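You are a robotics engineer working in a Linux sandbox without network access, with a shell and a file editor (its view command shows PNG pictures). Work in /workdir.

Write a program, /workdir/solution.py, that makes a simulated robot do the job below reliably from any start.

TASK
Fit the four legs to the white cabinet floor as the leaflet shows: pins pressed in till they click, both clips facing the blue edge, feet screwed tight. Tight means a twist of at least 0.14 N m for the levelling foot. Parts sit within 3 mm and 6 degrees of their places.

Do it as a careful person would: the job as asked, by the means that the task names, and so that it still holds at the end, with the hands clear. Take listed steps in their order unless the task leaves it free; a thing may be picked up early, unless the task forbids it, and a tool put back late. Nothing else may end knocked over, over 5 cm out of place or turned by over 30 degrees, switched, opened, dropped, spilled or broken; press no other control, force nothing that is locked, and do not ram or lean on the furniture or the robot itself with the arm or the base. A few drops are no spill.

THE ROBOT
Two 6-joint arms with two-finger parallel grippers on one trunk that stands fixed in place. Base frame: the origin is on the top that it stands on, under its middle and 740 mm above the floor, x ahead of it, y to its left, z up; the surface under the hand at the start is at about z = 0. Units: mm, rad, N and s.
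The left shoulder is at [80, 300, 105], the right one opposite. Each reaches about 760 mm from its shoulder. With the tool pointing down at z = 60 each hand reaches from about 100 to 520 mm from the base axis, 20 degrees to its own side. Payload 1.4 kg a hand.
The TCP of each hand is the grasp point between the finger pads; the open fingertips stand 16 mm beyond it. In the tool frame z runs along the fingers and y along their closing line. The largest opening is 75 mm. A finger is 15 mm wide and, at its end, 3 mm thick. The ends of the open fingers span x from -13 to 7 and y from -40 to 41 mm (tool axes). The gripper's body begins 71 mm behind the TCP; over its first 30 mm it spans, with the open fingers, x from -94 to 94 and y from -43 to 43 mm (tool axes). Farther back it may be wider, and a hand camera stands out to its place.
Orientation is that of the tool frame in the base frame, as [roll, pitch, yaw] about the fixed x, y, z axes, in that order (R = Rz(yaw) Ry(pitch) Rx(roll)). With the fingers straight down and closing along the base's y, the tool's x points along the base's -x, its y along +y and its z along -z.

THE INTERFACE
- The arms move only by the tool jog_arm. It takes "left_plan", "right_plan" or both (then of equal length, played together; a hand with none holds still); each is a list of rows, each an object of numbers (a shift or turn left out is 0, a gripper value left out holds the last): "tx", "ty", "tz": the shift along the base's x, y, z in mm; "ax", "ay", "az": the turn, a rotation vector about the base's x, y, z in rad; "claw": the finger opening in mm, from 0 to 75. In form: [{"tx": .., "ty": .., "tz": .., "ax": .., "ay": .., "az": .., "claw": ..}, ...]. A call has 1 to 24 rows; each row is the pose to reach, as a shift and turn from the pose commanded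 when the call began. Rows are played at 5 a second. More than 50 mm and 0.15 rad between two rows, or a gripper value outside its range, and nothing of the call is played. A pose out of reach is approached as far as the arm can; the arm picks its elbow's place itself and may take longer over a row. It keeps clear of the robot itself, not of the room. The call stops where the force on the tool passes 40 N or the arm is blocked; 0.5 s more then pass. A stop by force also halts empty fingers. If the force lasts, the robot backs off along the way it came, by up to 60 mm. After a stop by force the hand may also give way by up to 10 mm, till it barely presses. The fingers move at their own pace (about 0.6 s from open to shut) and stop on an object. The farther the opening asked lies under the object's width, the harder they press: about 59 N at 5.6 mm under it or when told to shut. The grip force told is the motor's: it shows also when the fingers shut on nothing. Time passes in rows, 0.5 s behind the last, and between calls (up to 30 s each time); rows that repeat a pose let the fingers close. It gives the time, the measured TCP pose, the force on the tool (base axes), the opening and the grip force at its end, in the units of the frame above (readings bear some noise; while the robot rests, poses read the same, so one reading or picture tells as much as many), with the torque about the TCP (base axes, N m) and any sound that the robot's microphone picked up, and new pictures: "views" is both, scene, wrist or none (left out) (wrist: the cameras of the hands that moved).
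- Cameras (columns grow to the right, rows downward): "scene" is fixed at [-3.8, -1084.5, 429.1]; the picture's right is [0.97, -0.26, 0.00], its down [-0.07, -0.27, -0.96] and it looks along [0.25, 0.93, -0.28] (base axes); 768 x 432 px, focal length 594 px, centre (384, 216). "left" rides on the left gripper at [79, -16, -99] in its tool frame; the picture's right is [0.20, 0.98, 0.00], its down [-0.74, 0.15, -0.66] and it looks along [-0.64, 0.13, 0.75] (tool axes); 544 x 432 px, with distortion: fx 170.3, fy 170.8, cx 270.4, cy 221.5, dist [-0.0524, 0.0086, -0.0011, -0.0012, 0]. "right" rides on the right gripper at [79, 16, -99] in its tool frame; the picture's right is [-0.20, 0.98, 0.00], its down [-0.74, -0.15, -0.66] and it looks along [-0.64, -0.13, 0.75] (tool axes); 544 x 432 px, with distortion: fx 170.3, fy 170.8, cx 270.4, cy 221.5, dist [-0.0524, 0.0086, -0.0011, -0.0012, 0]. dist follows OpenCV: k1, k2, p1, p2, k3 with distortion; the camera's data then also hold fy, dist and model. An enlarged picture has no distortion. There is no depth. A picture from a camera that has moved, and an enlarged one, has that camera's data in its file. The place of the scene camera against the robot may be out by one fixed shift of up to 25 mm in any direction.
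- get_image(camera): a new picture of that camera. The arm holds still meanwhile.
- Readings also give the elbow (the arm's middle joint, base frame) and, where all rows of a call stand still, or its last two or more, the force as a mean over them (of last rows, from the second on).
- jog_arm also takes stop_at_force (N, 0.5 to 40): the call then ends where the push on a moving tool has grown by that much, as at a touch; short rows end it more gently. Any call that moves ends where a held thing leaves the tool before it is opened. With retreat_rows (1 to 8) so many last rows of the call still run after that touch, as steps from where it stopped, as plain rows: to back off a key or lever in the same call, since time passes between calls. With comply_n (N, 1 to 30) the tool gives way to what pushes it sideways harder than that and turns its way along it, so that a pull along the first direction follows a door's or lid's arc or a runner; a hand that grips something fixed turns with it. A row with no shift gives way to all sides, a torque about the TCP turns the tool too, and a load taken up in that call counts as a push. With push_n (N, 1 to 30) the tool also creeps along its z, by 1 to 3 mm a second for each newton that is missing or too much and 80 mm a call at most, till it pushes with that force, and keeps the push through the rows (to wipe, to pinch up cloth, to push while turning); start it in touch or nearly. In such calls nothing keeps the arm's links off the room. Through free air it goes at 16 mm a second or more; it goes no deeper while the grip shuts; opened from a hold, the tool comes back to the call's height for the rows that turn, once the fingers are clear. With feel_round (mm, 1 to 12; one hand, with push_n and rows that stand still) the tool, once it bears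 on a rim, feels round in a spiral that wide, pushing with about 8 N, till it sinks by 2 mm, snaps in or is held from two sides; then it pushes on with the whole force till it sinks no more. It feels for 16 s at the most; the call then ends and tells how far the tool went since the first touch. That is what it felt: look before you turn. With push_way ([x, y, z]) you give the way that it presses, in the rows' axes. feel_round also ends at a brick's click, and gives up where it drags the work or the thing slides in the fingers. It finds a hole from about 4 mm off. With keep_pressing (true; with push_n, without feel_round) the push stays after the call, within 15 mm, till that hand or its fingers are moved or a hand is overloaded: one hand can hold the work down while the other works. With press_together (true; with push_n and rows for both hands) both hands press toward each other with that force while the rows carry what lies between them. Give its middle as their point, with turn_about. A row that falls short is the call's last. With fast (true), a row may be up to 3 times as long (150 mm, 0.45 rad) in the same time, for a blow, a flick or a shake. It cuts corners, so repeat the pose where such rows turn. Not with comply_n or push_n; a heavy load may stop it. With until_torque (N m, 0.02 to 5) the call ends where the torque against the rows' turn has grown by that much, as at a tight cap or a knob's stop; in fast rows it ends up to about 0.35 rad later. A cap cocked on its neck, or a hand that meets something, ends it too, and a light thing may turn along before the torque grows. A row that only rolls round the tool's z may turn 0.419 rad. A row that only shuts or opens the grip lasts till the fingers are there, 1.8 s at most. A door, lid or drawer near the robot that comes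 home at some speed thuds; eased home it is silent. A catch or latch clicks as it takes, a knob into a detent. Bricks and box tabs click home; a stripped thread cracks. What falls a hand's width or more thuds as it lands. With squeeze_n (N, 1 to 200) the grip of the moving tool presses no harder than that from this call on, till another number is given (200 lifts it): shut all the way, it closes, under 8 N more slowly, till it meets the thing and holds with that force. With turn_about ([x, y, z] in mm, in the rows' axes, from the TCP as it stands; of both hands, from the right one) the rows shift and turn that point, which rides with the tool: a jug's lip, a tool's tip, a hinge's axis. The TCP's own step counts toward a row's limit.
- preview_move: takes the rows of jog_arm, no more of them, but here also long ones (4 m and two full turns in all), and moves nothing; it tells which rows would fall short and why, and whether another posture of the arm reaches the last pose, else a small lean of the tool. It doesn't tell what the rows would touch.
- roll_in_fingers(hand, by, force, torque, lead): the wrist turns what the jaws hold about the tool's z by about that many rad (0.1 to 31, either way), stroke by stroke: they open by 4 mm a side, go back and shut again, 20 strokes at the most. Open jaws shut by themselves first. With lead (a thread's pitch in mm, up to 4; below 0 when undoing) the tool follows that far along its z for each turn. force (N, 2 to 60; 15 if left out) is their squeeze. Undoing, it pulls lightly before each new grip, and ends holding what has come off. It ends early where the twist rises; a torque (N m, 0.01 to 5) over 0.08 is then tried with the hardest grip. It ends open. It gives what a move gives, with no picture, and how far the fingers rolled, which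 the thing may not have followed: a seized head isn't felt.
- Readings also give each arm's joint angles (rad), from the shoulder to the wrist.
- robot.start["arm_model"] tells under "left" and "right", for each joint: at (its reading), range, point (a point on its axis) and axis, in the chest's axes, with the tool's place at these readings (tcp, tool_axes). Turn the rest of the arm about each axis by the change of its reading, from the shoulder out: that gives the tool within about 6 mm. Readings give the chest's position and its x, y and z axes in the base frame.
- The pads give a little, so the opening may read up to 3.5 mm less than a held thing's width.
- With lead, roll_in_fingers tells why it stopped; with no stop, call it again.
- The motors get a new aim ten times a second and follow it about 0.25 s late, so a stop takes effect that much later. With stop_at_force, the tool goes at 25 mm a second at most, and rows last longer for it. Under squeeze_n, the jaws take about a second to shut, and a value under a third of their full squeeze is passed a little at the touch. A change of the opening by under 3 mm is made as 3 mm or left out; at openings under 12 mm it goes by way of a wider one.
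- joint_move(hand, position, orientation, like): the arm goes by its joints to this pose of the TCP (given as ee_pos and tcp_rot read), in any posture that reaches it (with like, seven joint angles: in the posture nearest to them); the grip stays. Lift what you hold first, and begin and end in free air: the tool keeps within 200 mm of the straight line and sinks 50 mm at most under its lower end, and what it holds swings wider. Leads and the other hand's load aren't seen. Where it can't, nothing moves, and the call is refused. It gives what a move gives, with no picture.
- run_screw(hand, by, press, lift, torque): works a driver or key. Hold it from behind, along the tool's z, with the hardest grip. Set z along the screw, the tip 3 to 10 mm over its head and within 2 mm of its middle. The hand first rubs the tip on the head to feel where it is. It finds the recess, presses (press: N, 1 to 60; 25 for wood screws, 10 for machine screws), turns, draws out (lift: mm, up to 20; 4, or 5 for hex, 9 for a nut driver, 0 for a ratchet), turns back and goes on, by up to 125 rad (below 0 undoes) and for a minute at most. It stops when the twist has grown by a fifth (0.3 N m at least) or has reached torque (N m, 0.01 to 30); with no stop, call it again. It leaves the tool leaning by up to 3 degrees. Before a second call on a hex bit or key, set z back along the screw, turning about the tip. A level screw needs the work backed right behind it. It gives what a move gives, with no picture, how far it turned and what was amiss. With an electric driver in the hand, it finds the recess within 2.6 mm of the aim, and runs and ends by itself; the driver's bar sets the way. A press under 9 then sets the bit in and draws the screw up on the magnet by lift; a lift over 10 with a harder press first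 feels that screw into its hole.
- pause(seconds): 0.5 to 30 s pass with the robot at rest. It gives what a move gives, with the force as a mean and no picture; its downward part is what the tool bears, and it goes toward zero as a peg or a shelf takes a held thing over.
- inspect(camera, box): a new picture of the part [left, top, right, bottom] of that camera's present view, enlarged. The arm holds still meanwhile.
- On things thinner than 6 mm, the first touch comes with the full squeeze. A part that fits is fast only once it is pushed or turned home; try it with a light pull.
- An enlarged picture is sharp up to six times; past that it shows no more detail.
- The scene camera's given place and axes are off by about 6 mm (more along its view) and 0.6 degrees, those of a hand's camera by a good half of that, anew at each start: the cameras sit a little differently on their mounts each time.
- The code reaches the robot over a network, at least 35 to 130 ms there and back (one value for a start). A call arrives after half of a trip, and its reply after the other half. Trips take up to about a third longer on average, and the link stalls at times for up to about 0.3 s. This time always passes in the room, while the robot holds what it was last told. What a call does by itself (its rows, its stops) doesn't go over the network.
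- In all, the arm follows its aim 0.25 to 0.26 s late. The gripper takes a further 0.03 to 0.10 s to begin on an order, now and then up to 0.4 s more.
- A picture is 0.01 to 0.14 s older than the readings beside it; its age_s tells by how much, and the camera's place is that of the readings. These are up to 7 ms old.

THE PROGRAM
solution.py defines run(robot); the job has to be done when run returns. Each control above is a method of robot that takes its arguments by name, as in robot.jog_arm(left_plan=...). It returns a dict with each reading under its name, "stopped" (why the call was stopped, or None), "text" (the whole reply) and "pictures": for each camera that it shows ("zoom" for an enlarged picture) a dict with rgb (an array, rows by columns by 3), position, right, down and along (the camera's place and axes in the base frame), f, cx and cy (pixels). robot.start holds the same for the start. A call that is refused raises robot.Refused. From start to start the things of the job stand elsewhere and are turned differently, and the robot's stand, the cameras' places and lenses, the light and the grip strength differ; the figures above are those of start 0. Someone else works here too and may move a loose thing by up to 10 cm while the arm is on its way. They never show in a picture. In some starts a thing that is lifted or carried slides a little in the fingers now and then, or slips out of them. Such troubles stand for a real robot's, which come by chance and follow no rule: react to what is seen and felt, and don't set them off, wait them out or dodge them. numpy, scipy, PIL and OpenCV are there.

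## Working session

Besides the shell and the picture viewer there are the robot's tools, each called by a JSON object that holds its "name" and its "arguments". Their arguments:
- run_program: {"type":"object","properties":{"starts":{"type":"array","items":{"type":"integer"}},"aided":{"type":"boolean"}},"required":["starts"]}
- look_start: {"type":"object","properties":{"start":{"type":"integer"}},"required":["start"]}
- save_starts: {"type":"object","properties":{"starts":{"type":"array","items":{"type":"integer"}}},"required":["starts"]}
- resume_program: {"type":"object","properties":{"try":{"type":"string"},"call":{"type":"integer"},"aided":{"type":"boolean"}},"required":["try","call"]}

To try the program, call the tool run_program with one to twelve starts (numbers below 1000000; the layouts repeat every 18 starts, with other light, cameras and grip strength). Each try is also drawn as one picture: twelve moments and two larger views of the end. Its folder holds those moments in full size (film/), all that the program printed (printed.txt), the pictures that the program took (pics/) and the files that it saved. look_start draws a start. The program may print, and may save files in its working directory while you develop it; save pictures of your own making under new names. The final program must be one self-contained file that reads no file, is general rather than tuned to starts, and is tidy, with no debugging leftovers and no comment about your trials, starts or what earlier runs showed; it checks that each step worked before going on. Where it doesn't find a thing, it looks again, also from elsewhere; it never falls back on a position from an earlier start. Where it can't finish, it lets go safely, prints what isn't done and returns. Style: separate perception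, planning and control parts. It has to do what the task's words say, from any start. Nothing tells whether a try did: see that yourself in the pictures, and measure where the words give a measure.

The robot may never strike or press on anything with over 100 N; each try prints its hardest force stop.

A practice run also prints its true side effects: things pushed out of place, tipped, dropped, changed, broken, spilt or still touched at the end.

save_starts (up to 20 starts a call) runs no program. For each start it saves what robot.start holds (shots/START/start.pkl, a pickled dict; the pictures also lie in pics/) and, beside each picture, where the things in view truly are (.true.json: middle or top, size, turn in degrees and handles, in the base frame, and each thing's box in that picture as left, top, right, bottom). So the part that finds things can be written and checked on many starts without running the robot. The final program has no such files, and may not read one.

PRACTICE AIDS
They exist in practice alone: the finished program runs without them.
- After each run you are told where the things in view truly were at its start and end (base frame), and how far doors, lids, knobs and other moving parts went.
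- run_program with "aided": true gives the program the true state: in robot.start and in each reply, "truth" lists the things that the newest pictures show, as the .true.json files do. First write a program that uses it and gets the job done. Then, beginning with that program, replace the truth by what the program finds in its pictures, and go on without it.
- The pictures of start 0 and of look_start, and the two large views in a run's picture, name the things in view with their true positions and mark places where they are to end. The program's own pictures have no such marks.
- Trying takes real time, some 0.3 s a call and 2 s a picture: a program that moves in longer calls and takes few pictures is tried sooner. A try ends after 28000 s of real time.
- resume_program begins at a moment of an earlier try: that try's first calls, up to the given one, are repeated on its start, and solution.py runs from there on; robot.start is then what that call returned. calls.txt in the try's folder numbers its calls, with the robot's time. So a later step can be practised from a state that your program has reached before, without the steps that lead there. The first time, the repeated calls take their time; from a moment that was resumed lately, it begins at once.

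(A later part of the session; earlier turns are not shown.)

View /workdir/pics/a.png

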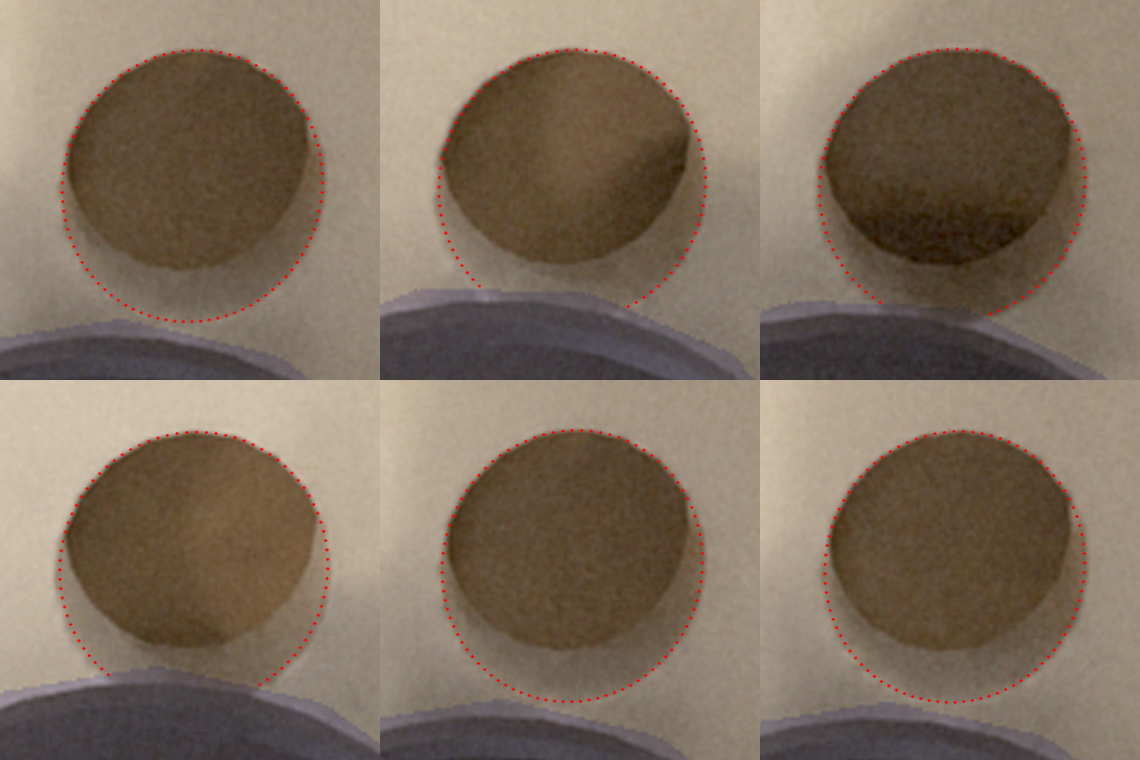

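```bash
cd /workdir && wc -l src/* && cat build.sh
```

```text
  223 src/10_geometry.py
  233 src/20_shapes.py
  287 src/30_vision.py
  122 src/40_scene.py
  264 src/50_planning.py
  127 src/60_control.py
  371 src/70_job.py
  127 src/dev.py
 1754 total
#!/bin/bash
# build.sh final | dev [resume pickle] ; EXTRA=file appends an experiment
cd /workdir
if [ "$1" = final ]; then cat src/[1-9]*.py > solution.py
else (cat src/[1-9]*.py; echo; echo "RESUME='$2'"; echo "SNAP=${SNAP:-1}"; cat src/dev.py; [ -n "$EXTRA" ] && cat $EXTRA) > solution.py; fi
python -c "import solution" && wc -l solution.py
```

```bash
cd /workdir && cat src/60_control.py
```

```text
# ======================================================================================
# Control
# ======================================================================================

class Setback(Exception):
    """A step did not work."""


class Arm:
    """One arm with its camera. Its joints give like springs, so their aim is kept apart from their reading."""

    STIFFNESS = np.array([80.0, 80, 80, 10, 10, 10])  # N m per rad
    PLAY = np.radians([0.15, 0.33, 0.3, 0.3, 0.28, 0.2])  # by which friction holds each joint short of its aim
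    ROW_KEYS = ("tx", "ty", "tz", "ax", "ay", "az")

    def __init__(self, robot, side):
        self.robot, self.side = robot, side
        self.kinematics = Kinematics(robot.start, side)
        self.wide_picture = robot.start["pictures"][side]
        self._read(robot.start)
        self.aim, self.lead, self.push = self.q, np.zeros(6), 0.0
        self.held, self.sounds = None, ""

    @property
    def hand(self):
        return self.kinematics.true_pose(self.q)

    @property
    def load(self):
        """The held part's pose on the table."""
        return self.hand @ self.held.frame

    def _read(self, reply):
        axes = Rotation.from_euler("xyz", reply[f"{self.side}_tcp_rot"]).as_matrix()
        rough = np.array(reply[f"{self.side}_joint angles"])[Kinematics.JOINTS]
        self.q = self.kinematics.toward(rough, pose(axes, reply[f"{self.side}_ee_pos"]))[0]
        self.gap = reply[f"{self.side}_finger_gap"]

    def _view(self, picture):
        view = View(picture, self.kinematics, self.q)
        return view.without([(view.hand, hand_hulls(self.gap))], 0.6)

    def look(self):
        view = self._view(self.robot.get_image(camera=self.side)["pictures"][self.side])
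        view.colours = colour_classes(view.image)
        return view

    def zoom(self, points):
        """An enlarged view that takes in the points."""
        wide = View(self.wide_picture, self.kinematics, self.q)
        pixels = wide.project(points)
        half = np.clip((np.ptp(pixels, axis=0) / [2.5, 2]).max() + 2, 36, 200) * np.array([1.25, 1])
        middle = np.clip((pixels.min(0) + pixels.max(0)) / 2, half, wide.size - half)
        box = np.round(np.r_[middle - half, middle + half]).astype(int).tolist()
        return self._view(self.robot.inspect(camera=self.side, box=box)["pictures"]["zoom"])

    def _jog(self, aims, claw=None, **options):
        """Play aims for the joints. Returns why the robot stopped, if it did."""
        aims = np.vstack([self.aim, aims])
        poses = self.kinematics.read_pose(aims)
        counts = (length(difference(poses[1:], poses[:-1]).reshape(-1, 2, 3)) / [45, 0.13 * LEVER]).max(1) + 1
        aims = np.vstack([np.linspace(a, b, int(count) + 1)[1:] for a, b, count in zip(aims, aims[1:], counts)])
        for batch in np.array_split(aims, 1 + len(aims) // 23):
            steps = difference(self.kinematics.read_pose(batch), self.kinematics.read_pose(self.aim))
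            rows = [dict(zip(self.ROW_KEYS, step.tolist())) for step in steps / np.repeat([1, LEVER], 3)]
            if claw is not None:
                rows[0]["claw"] = float(np.clip(claw, 0, 75))
            reply = self.robot.jog_arm(**{f"{self.side}_plan": rows}, **options)
            self._read(reply)
            self.aim = batch[-1]
            self.sounds += str(reply.get("heard") or "")
            halted = reply["stopped"] or next((key for key in reply if "out of reach" in key), None)
            if halted:
                self.aim, self.lead, self.push = self.q, np.zeros(6), 0.0
                return halted
        return None

    def follow(self, rows, push=0.0, **options):
        """Pass through rows of joint readings, while the downward push of the tool changes to the given one."""
        point = self.held.place if self.held else FINGERTIPS
        pushes, aims = np.linspace(self.push, push, len(rows) + 1)[1:], []
        for before, q, force in zip(np.vstack([self.q, rows]), rows, pushes):
            self.lead = np.clip(self.lead + 10 * (q - before), -self.PLAY, self.PLAY)
            aims.append(q + self.lead + self.kinematics.torques(q, -force * UP, point) / self.STIFFNESS)
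        self.push = push
        return self._jog(aims + aims[-1:], **options)

    def through(self, hands, push=0.0, **options):
        q, room = self.kinematics.solve(np.array(hands))
        if room.min() < -0.02:
            raise Setback("a pose is out of reach")
        return self.follow(q, push, **options)

    def line(self, hand, push=0.0, step=10.0, **options):
        start = self.hand
        change = difference(hand, start)
        count = int(max(length(change) / step, abs(push - self.push) / 8)) + 1
        return self.through([nudged(start, change * (i + 1) / count) for i in range(count)], push, **options)

    def expect_free(self, halted, hand):
        """Check that a move through free air arrived, and let go of any drift in the reckoning of the aim."""
        if halted or length(difference(hand, self.hand)) > 12:
            raise Setback(f"the {self.side} hand met something ({halted or 'it fell short'})")
        self.aim = (self.aim + self.q + self.lead) / 2

    def travel(self, rows, claw=None):
        self.expect_free(self.follow(rows, claw=claw), self.kinematics.true_pose(rows[-1]))

    def move(self, hand, **options):
        self.expect_free(self.line(hand, **options), hand)

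    def settle(self, hand, point, tolerance):
        """Correct the hand's pose till a point of the tool is level with its place to within the tolerance."""
        for _ in range(4):
            miss = carry(self.hand, point[None])[0] - carry(hand, point[None])[0]
            if length(miss * [1, 1, 0.5]) < tolerance and length(difference(hand, self.hand)[3:]) < 3:
                break
            self.move(hand)

    def set_fingers(self, gap):
        self._jog([self.aim], claw=gap)

    def relax(self):
        """Stop pushing and stay."""
        self.line(self.hand)
```

```bash
cd /workdir && cat src/70_job.py
```

```text
class Job:
    """The steps of the leaflet, each checked before the next."""

    SUPPORT = 0.45  # the share of an outline that must lie on edges for a part to count as seen
    PATIENCE = 14  # setbacks before giving up

    def __init__(self, robot):
        self.arms = Arm(robot, "left"), Arm(robot, "right")
        self.scene = Scene(np.array([arm.kinematics.base for arm in self.arms]))
        self.arm, self.ready, self.views = self.arms[0], [], []
        self.tight = set()

    # ---- getting about

    def space(self, arm=None, gap=None, **what):
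        arm = arm or self.arm
        other = self.arms[arm is self.arms[0]]
        return Space(self.scene, arm.kinematics, other.kinematics, gap or arm.gap, **what)

    def go(self, q, gap=None):
        space = self.space(gap=gap, held=self.arm.held)
        way = space.route(self.arm.q, q)
        if way is None:
            raise Setback("there is no free way")
        self.arm.travel(space.rows(way, 25 if self.arm.held else 40), gap)

    def go_to(self, hand, gap=None):
        self.go(self.arm.kinematics.solve(hand)[0], gap)

    def use(self, arm):
        """Only one arm works at a time; the other is parked."""
        if arm is not self.arm:
            self.go(parked(self.arm.kinematics))
            self.arm = arm

    def look_down_on(self, place, near=None):
        """Go above a place and take a wide picture."""
        for arm in sorted(self.ready, key=lambda arm: length(place[:2] - arm.kinematics.base) - 200 * (arm is self.arm)):
            q = viewpoint(self.space(arm, held=arm.held), place, 125, arm.q if near is None else near)
            if q is not None:
                self.use(arm)
                self.go(q)
                return self.look()
        raise Setback("a place can't be looked at")

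    def look(self):
        self.views.append(self.arm.look())
        return self.views[-1]

    # ---- finding things

    def survey(self):
        for arm in self.arms:
            self.arm = arm
            self.go(parked(arm.kinematics))
        self.calibrate(self.arms[0], np.radians([45, 90, 0, -45]))
        self.scene.leaflet = find_leaflet(self.views, self.scene.board)
        if length(self.scene.board[:2, 3] - self.arms[1].kinematics.base) < 570:
            self.calibrate(self.arms[1], np.radians([-40, 0, 45]))
        self.scene.map_ground(self.views)

    def calibrate(self, arm, azimuths):
        """Look around with an arm, and learn its errors from the way that it sees the floor."""
        self.use(arm)
        scene, sightings = self.scene, []

        def sight(q):
            self.go(q)
            view = self.look()
            fit = sightings and find_board(view, scene.board) or find_board(view)
            if fit:
                sightings.append(sighting(view, fit))
                scene.board, misfit = calibrate(arm.kinematics, sightings,
                                                fit.frame if scene.board is None else scene.board, bool(self.ready))
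                for view in self.views:
                    view.relocate()

        for azimuth in azimuths:
            sight(lookout(arm.kinematics, azimuth))
        if scene.board is None:
            raise Setback("the cabinet floor was not found")
        scene.leaflet = find_leaflet(self.views, scene.board)
        for q in calibration_poses(self.space()):
            sight(q)
        if len(sightings) < 4:
            raise Setback("the cabinet floor was not seen well")
        self.ready.append(arm)

    def refind_board(self):
        view = self.look_down_on(self.scene.board[:3, 3] * [1, 1, 0])
        view = view.without([part.solid for part in self.scene.parts()], 3)
        fit = find_board(view, self.scene.board) or find_board(view)
        if fit is None:
            raise Setback("the cabinet floor was lost from sight")
        self.scene.board = upright(fit.frame[:3, 3] * [1, 1, 0], yaw_of(fit.frame))

    def measure(self, part, reach):
        """Find a standing part near where it should be, in an enlarged picture. Returns whether it is there."""
        kind = part.kind
        view = self.arm.zoom(carry(part.frame, kind.bounds(reach + 4)))
        fit = find_standing(kind, self.scene.unhidden(view, part.frame, but=part), part.frame, reach)
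        if fit.support < self.SUPPORT or fit.count < 50:
            return False
        part.frame = upright(fit.frame[:3, 3], yaw_of(fit.frame))
        return True

    def examine(self, kind, frame):
        """Take a closer look at a place where a part may stand."""
        view = self.views[-1]
        if view.kinematics is not self.arm.kinematics or length(view.q - self.arm.q) > 0.01 \
                or not self.scene.in_plain_view(view, Part(kind, frame), 290):
            view = self.look_down_on(frame[:3, 3])
        views = [view.without([part.solid for part in self.scene.parts()], 1.5)
                 for view in [view] + sorted(self.views, key=lambda view: view.distance(frame))[:5]]
        frame, score = likeliest(views, kind.patches, frame @ table_grid((-10, -10), (10, 10), 2))
        if kind is CLIP:
            frame = likeliest(views[:1], CLIP_PLATE, frame @ table_grid((0, 0), (0, 0), 1, np.radians(np.arange(0, 360, 5))))[0]
        part = Part(kind, frame)
        if score > 0.4 and self.measure(part, 9) and self.scene.has_room(part):
            self.scene.add(part)

    def take_stock(self):
        """Find all the parts that are still to be fitted."""
        scene = self.scene
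        if not any(scene.lacking(kind) > 0 for kind in KINDS):
            return
        for place in [None] + search_places(scene):
            if place is not None:
                try:
                    self.look_down_on(place)
                except Setback:
                    continue
            for kind in TUBE, SOCKET, FOOT, PIN, CLIP:
                for _, frame in scene.proposals(self.views, kind) if scene.lacking(kind) > 0 else []:
                    if scene.lacking(kind) > 0 and scene.has_room(Part(kind, frame)):
                        try:
                            self.examine(kind, frame)
                        except Setback:
                            continue
            scene.map_ground(self.views)
            if not any(scene.lacking(kind) > 0 for kind in KINDS):
                break

    def check_surroundings(self, view):
        """Make sure that the parts in view still stand where they stood."""
        for part in list(self.scene.loose):
            if self.scene.in_plain_view(view, part, 300) and not self.scene.looks_right(view, part) \
                    and not self.measure(part, 7):
                self.scene.loose.remove(part)
                self.views = [view]
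                raise Setback(f"a {part.kind.name} is gone from its place")

    # ---- taking a part

    def choose(self, kind, hole):
        """The arm, part and grasp that serve a leg with the least awkwardness."""
        options = []
        for arm, grasp in itertools.product(self.ready, grasps(kind)):
            cost = plan_fit(self.space(arm, grasp.gap, but_leg=hole), kind, grasp.grip, hole)[0]
            cost += 3 * grasp.lean + 0.5 * (grasp.quarters % 2) + 0.3 * (arm is not self.arm)
            for part in self.scene.loose if np.isfinite(cost) else []:
                if part.kind is kind:
                    pick = plan_pick(self.space(arm, grasp.gap, but=part), grasp, part.frame)[0]
                    options.append((cost + pick, arm, part, grasp))
        best = min(options, key=lambda option: option[0], default=[np.inf])
        if np.isinf(best[0]):
            raise Setback(f"no {kind.name} can be brought to its place")
        return best[1:]

    def pick(self, arm, part, grasp):
        self.use(arm)
        hand = plan_pick(self.space(gap=grasp.gap, but=part), grasp, part.frame)[1]
        self.check_surroundings(self.look_down_on(part.place, arm.kinematics.solve(hand)[0]))
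        self.go_to(backed(hand, BACK_OFF), grasp.gap)
        before = part.frame
        if not self.measure(part, 6):
            self.scene.loose.remove(part)
            self.views = []
            raise Setback(f"a {part.kind.name} is gone from its place")
        hand = part.frame @ inverse(before) @ hand
        arm.move(hand)
        arm.settle(hand, PAD, 1.0)
        grip = inverse(arm.hand) @ part.frame
        grip[1, 3] = grasp.grip[1, 3]
        arm.set_fingers(0)
        if not -4 < arm.gap - grasp.width < 1.5:
            arm.set_fingers(grasp.gap)
            arm.move(backed(hand, BACK_OFF))
            raise Setback(f"the grip on a {part.kind.name} missed")
        self.scene.loose.remove(part)
        arm.held = Part(part.kind, grip)
        arm.move(shifted(hand, 22 * UP), step=7)

    def check_grip(self):
        arm = self.arm
        if arm.gap < arm.held.kind.width - 6:
            kind, arm.held, self.views = arm.held.kind, None, []
            raise Setback(f"a {kind.name} slipped out of the fingers")

    # ---- fitting a part

    def line_up(self, hole):
        """Measure the held part and the mouth that it goes into. Returns the leg's frame at the table's height."""
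        arm, scene, kind = self.arm, self.scene, self.arm.held.kind
        shape, height = (kind.host.shape, kind.host.seat) if kind.host else (HOLE, 0.0)
        prior, mouth = scene.on_leg(hole, height), UP * (kind.entry - height)
        around_mouth = carry(prior, ring(34 if kind.host is SOCKET else 22, mouth[2]))
        view = arm.zoom(np.vstack([carry(arm.load, kind.bounds(3)), around_mouth]))
        for reach in 3, 9:
            held = find_held(kind, view, arm.held.frame, reach)
            if held.support > self.SUPPORT + 0.1:
                break
        if held.support < self.SUPPORT:
            raise Setback(f"the {kind.name} was not seen in the fingers")
        arm.held.frame = inverse(view.hand) @ held.frame
        others = [part.solid for part in scene.leg(hole) if part.kind is not kind.host]
        view = scene.unhidden(view, prior, but_leg=hole).without(others + [(held.frame, kind.shape.hulls)], 1)
        host = locate(shape, view, prior, spread([4, 4, 1], 0.5), np.eye(6)[:2] * 6)
        if host.support < self.SUPPORT or host.count < 30:
            raise Setback(f"the place for the {kind.name} was not seen")
        return upright(carry(host.frame, mouth[None])[0] - UP * kind.entry, yaw_of(scene.board))

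    def over(self, leg, height):
        """The hand's pose that has the held part upright on a leg's axis."""
        held = self.arm.held
        yaw = yaw_of(leg) + CLIP_LEAD if held.kind is CLIP else yaw_of(self.arm.load)
        return upright(leg[:3, 3] + UP * height, yaw) @ inverse(held.frame)

    def height(self, leg):
        return self.arm.load[2, 3] - leg[2, 3]

    def enter(self, hole):
        """Bring the held part into its mouth, trying a little aside where it bears on the rim."""
        arm, kind = self.arm, self.arm.held.kind
        cost, home = plan_fit(self.space(but_leg=hole), kind, arm.held.frame, hole)
        if np.isinf(cost):
            raise Setback(f"the {kind.name} can't be brought to its place")
        hover = hover_pose(kind, arm.held.frame, home)
        self.go_to(hover)
        for aside in np.vstack([np.zeros((2, 3)), ring(1.8, 0, 4)]):
            self.check_grip()
            leg = shifted(self.line_up(hole), aside)
            arm.move(self.over(leg, max(self.height(leg), kind.entry + 8)))
            arm.move(self.over(leg, kind.entry + 3))
            arm.settle(self.over(leg, kind.entry + 3), arm.held.place, 0.7)
            arm.line(self.over(leg, kind.entry - 10), 5 if kind is PIN else 0, step=3)
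            if self.height(leg) < kind.entry - 4.5:
                return leg
            arm.move(self.over(leg, (hover @ arm.held.frame)[2, 3]))
            arm.move(hover)
        raise Setback(f"the {kind.name} would not go in")

    def slide_home(self, leg, height):
        arm = self.arm
        arm.line(self.over(leg, height), step=7)
        arm.line(self.over(leg, height), 8)

    def click_home(self, leg):
        arm = self.arm
        arm.sounds = ""
        for force in 15, 21, 26, 30, 34:
            arm.line(self.over(leg, self.height(leg) - 2), force)
            if "snap" in arm.sounds:
                return

    def let_go(self, opening, rise):
        arm = self.arm
        arm.relax()
        arm.set_fingers(arm.gap + opening)
        arm.held = None
        arm.move(backed(arm.hand, rise), step=8)

    def seen_on_leg(self, kind, hole, leg, height):
        """Where a part sits on a leg, as a pose in the leg's frame; None if it doesn't show there."""
        prior = shifted(leg, UP * height)
        view = self.scene.unhidden(self.arm.zoom(carry(prior, kind.bounds(8))), prior, but_leg=hole)
        fit = find_on_leg(kind, view, prior)
        return inverse(leg) @ fit.frame if fit.support > 0.3 else None

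    def fit(self, hole):
        kind = self.arm.held.kind
        leg = self.enter(hole)
        height = THREAD_START if kind is FOOT else kind.seat
        if kind is PIN:
            self.click_home(leg)
        else:
            self.slide_home(leg, height)
        self.let_go(6 if kind is PIN else 15, BACK_OFF)
        seen = self.seen_on_leg(kind, hole, leg, height)
        self.scene.fitted[hole][kind] = height
        if kind is FOOT:
            self.screw(hole, leg)

    def screw(self, hole, leg):
        """Turn a foot clockwise, stroke by stroke and pressing, till two strokes in a row meet the full twist."""
        arm, gap = self.arm, FOOT.width + OPENING
        cost, grip, first, sweep = plan_strokes(self.space(gap=gap, but_leg=hole), hole)
        if grip is None:
            raise Setback("a foot can't be turned")

        def at(yaw, height):
            return upright(leg[:3, 3] + UP * height, yaw) @ inverse(grip)

        def arc(begin, end, height, sink=0.0):
            shares = np.linspace(0, 1, int(abs(end - begin) / 0.12) + 2)[1:]
            return [at(begin + (end - begin) * share, height - sink * share) for share in shares]

        self.go_to(backed(at(first, THREAD_START), 30), gap)
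        turned, stops = 0.0, 0
        while stops < 2:
            height = max(FOOT.seat, THREAD_START - THREAD_PITCH * turned / (2 * np.pi))
            arm.move(at(first, height))
            arm.settle(at(first, height), PAD, 1.2)
            arm.set_fingers(0)
            arm.held = Part(FOOT, grip)
            force = 24 if height > FOOT.seat + 2.5 else 33
            arm.line(at(first, height), force)
            height = self.height(leg)
            halted = arm.through(arc(first, first - sweep, height, THREAD_PITCH * sweep / (2 * np.pi)), force,
                                 **({"until_torque": 0.19} if force > 24 else {}))
            stroke = (first - yaw_of(arm.load) + 0.5) % (2 * np.pi) - 0.5
            turned, stops = turned + stroke, stops + 1 if halted else 0
            arm.relax()
            arm.set_fingers(gap)
            arm.held = None
            if turned > 4.6 * 2 * np.pi:
                break
            if stops < 2:
                arm.through(arc(first - stroke, first, height))
        arm.move(backed(arm.hand, BACK_OFF))
        self.scene.fitted[hole][FOOT] = FOOT.seat
        self.tight.add(hole)

    # ---- the whole job

    def next_step(self):
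        """Fit the next part of the leaflet. Returns False when none is left."""
        scene = self.scene
        kind = next((kind for kind in KINDS if scene.open_holes(kind)), None)
        if kind is None:
            return False
        hole = max(scene.open_holes(kind), key=lambda hole: scene.on_leg(hole, 0)[0, 3])
        if self.arm.held is None:
            self.take_stock()
            self.pick(*self.choose(kind, hole))
        self.fit(hole)
        return True

    def work(self):
        self.survey()
        setbacks = 0
        while True:
            try:
                if not self.next_step():
                    break
            except Setback as setback:
                setbacks += 1
                print("Setback:", setback)
                if setbacks > self.PATIENCE:
                    raise
        self.go(parked(self.arm.kinematics))


def run(robot):
    job = Job(robot)
    try:
        job.work()
    except Setback as setback:
        print("Not done:", setback)
```

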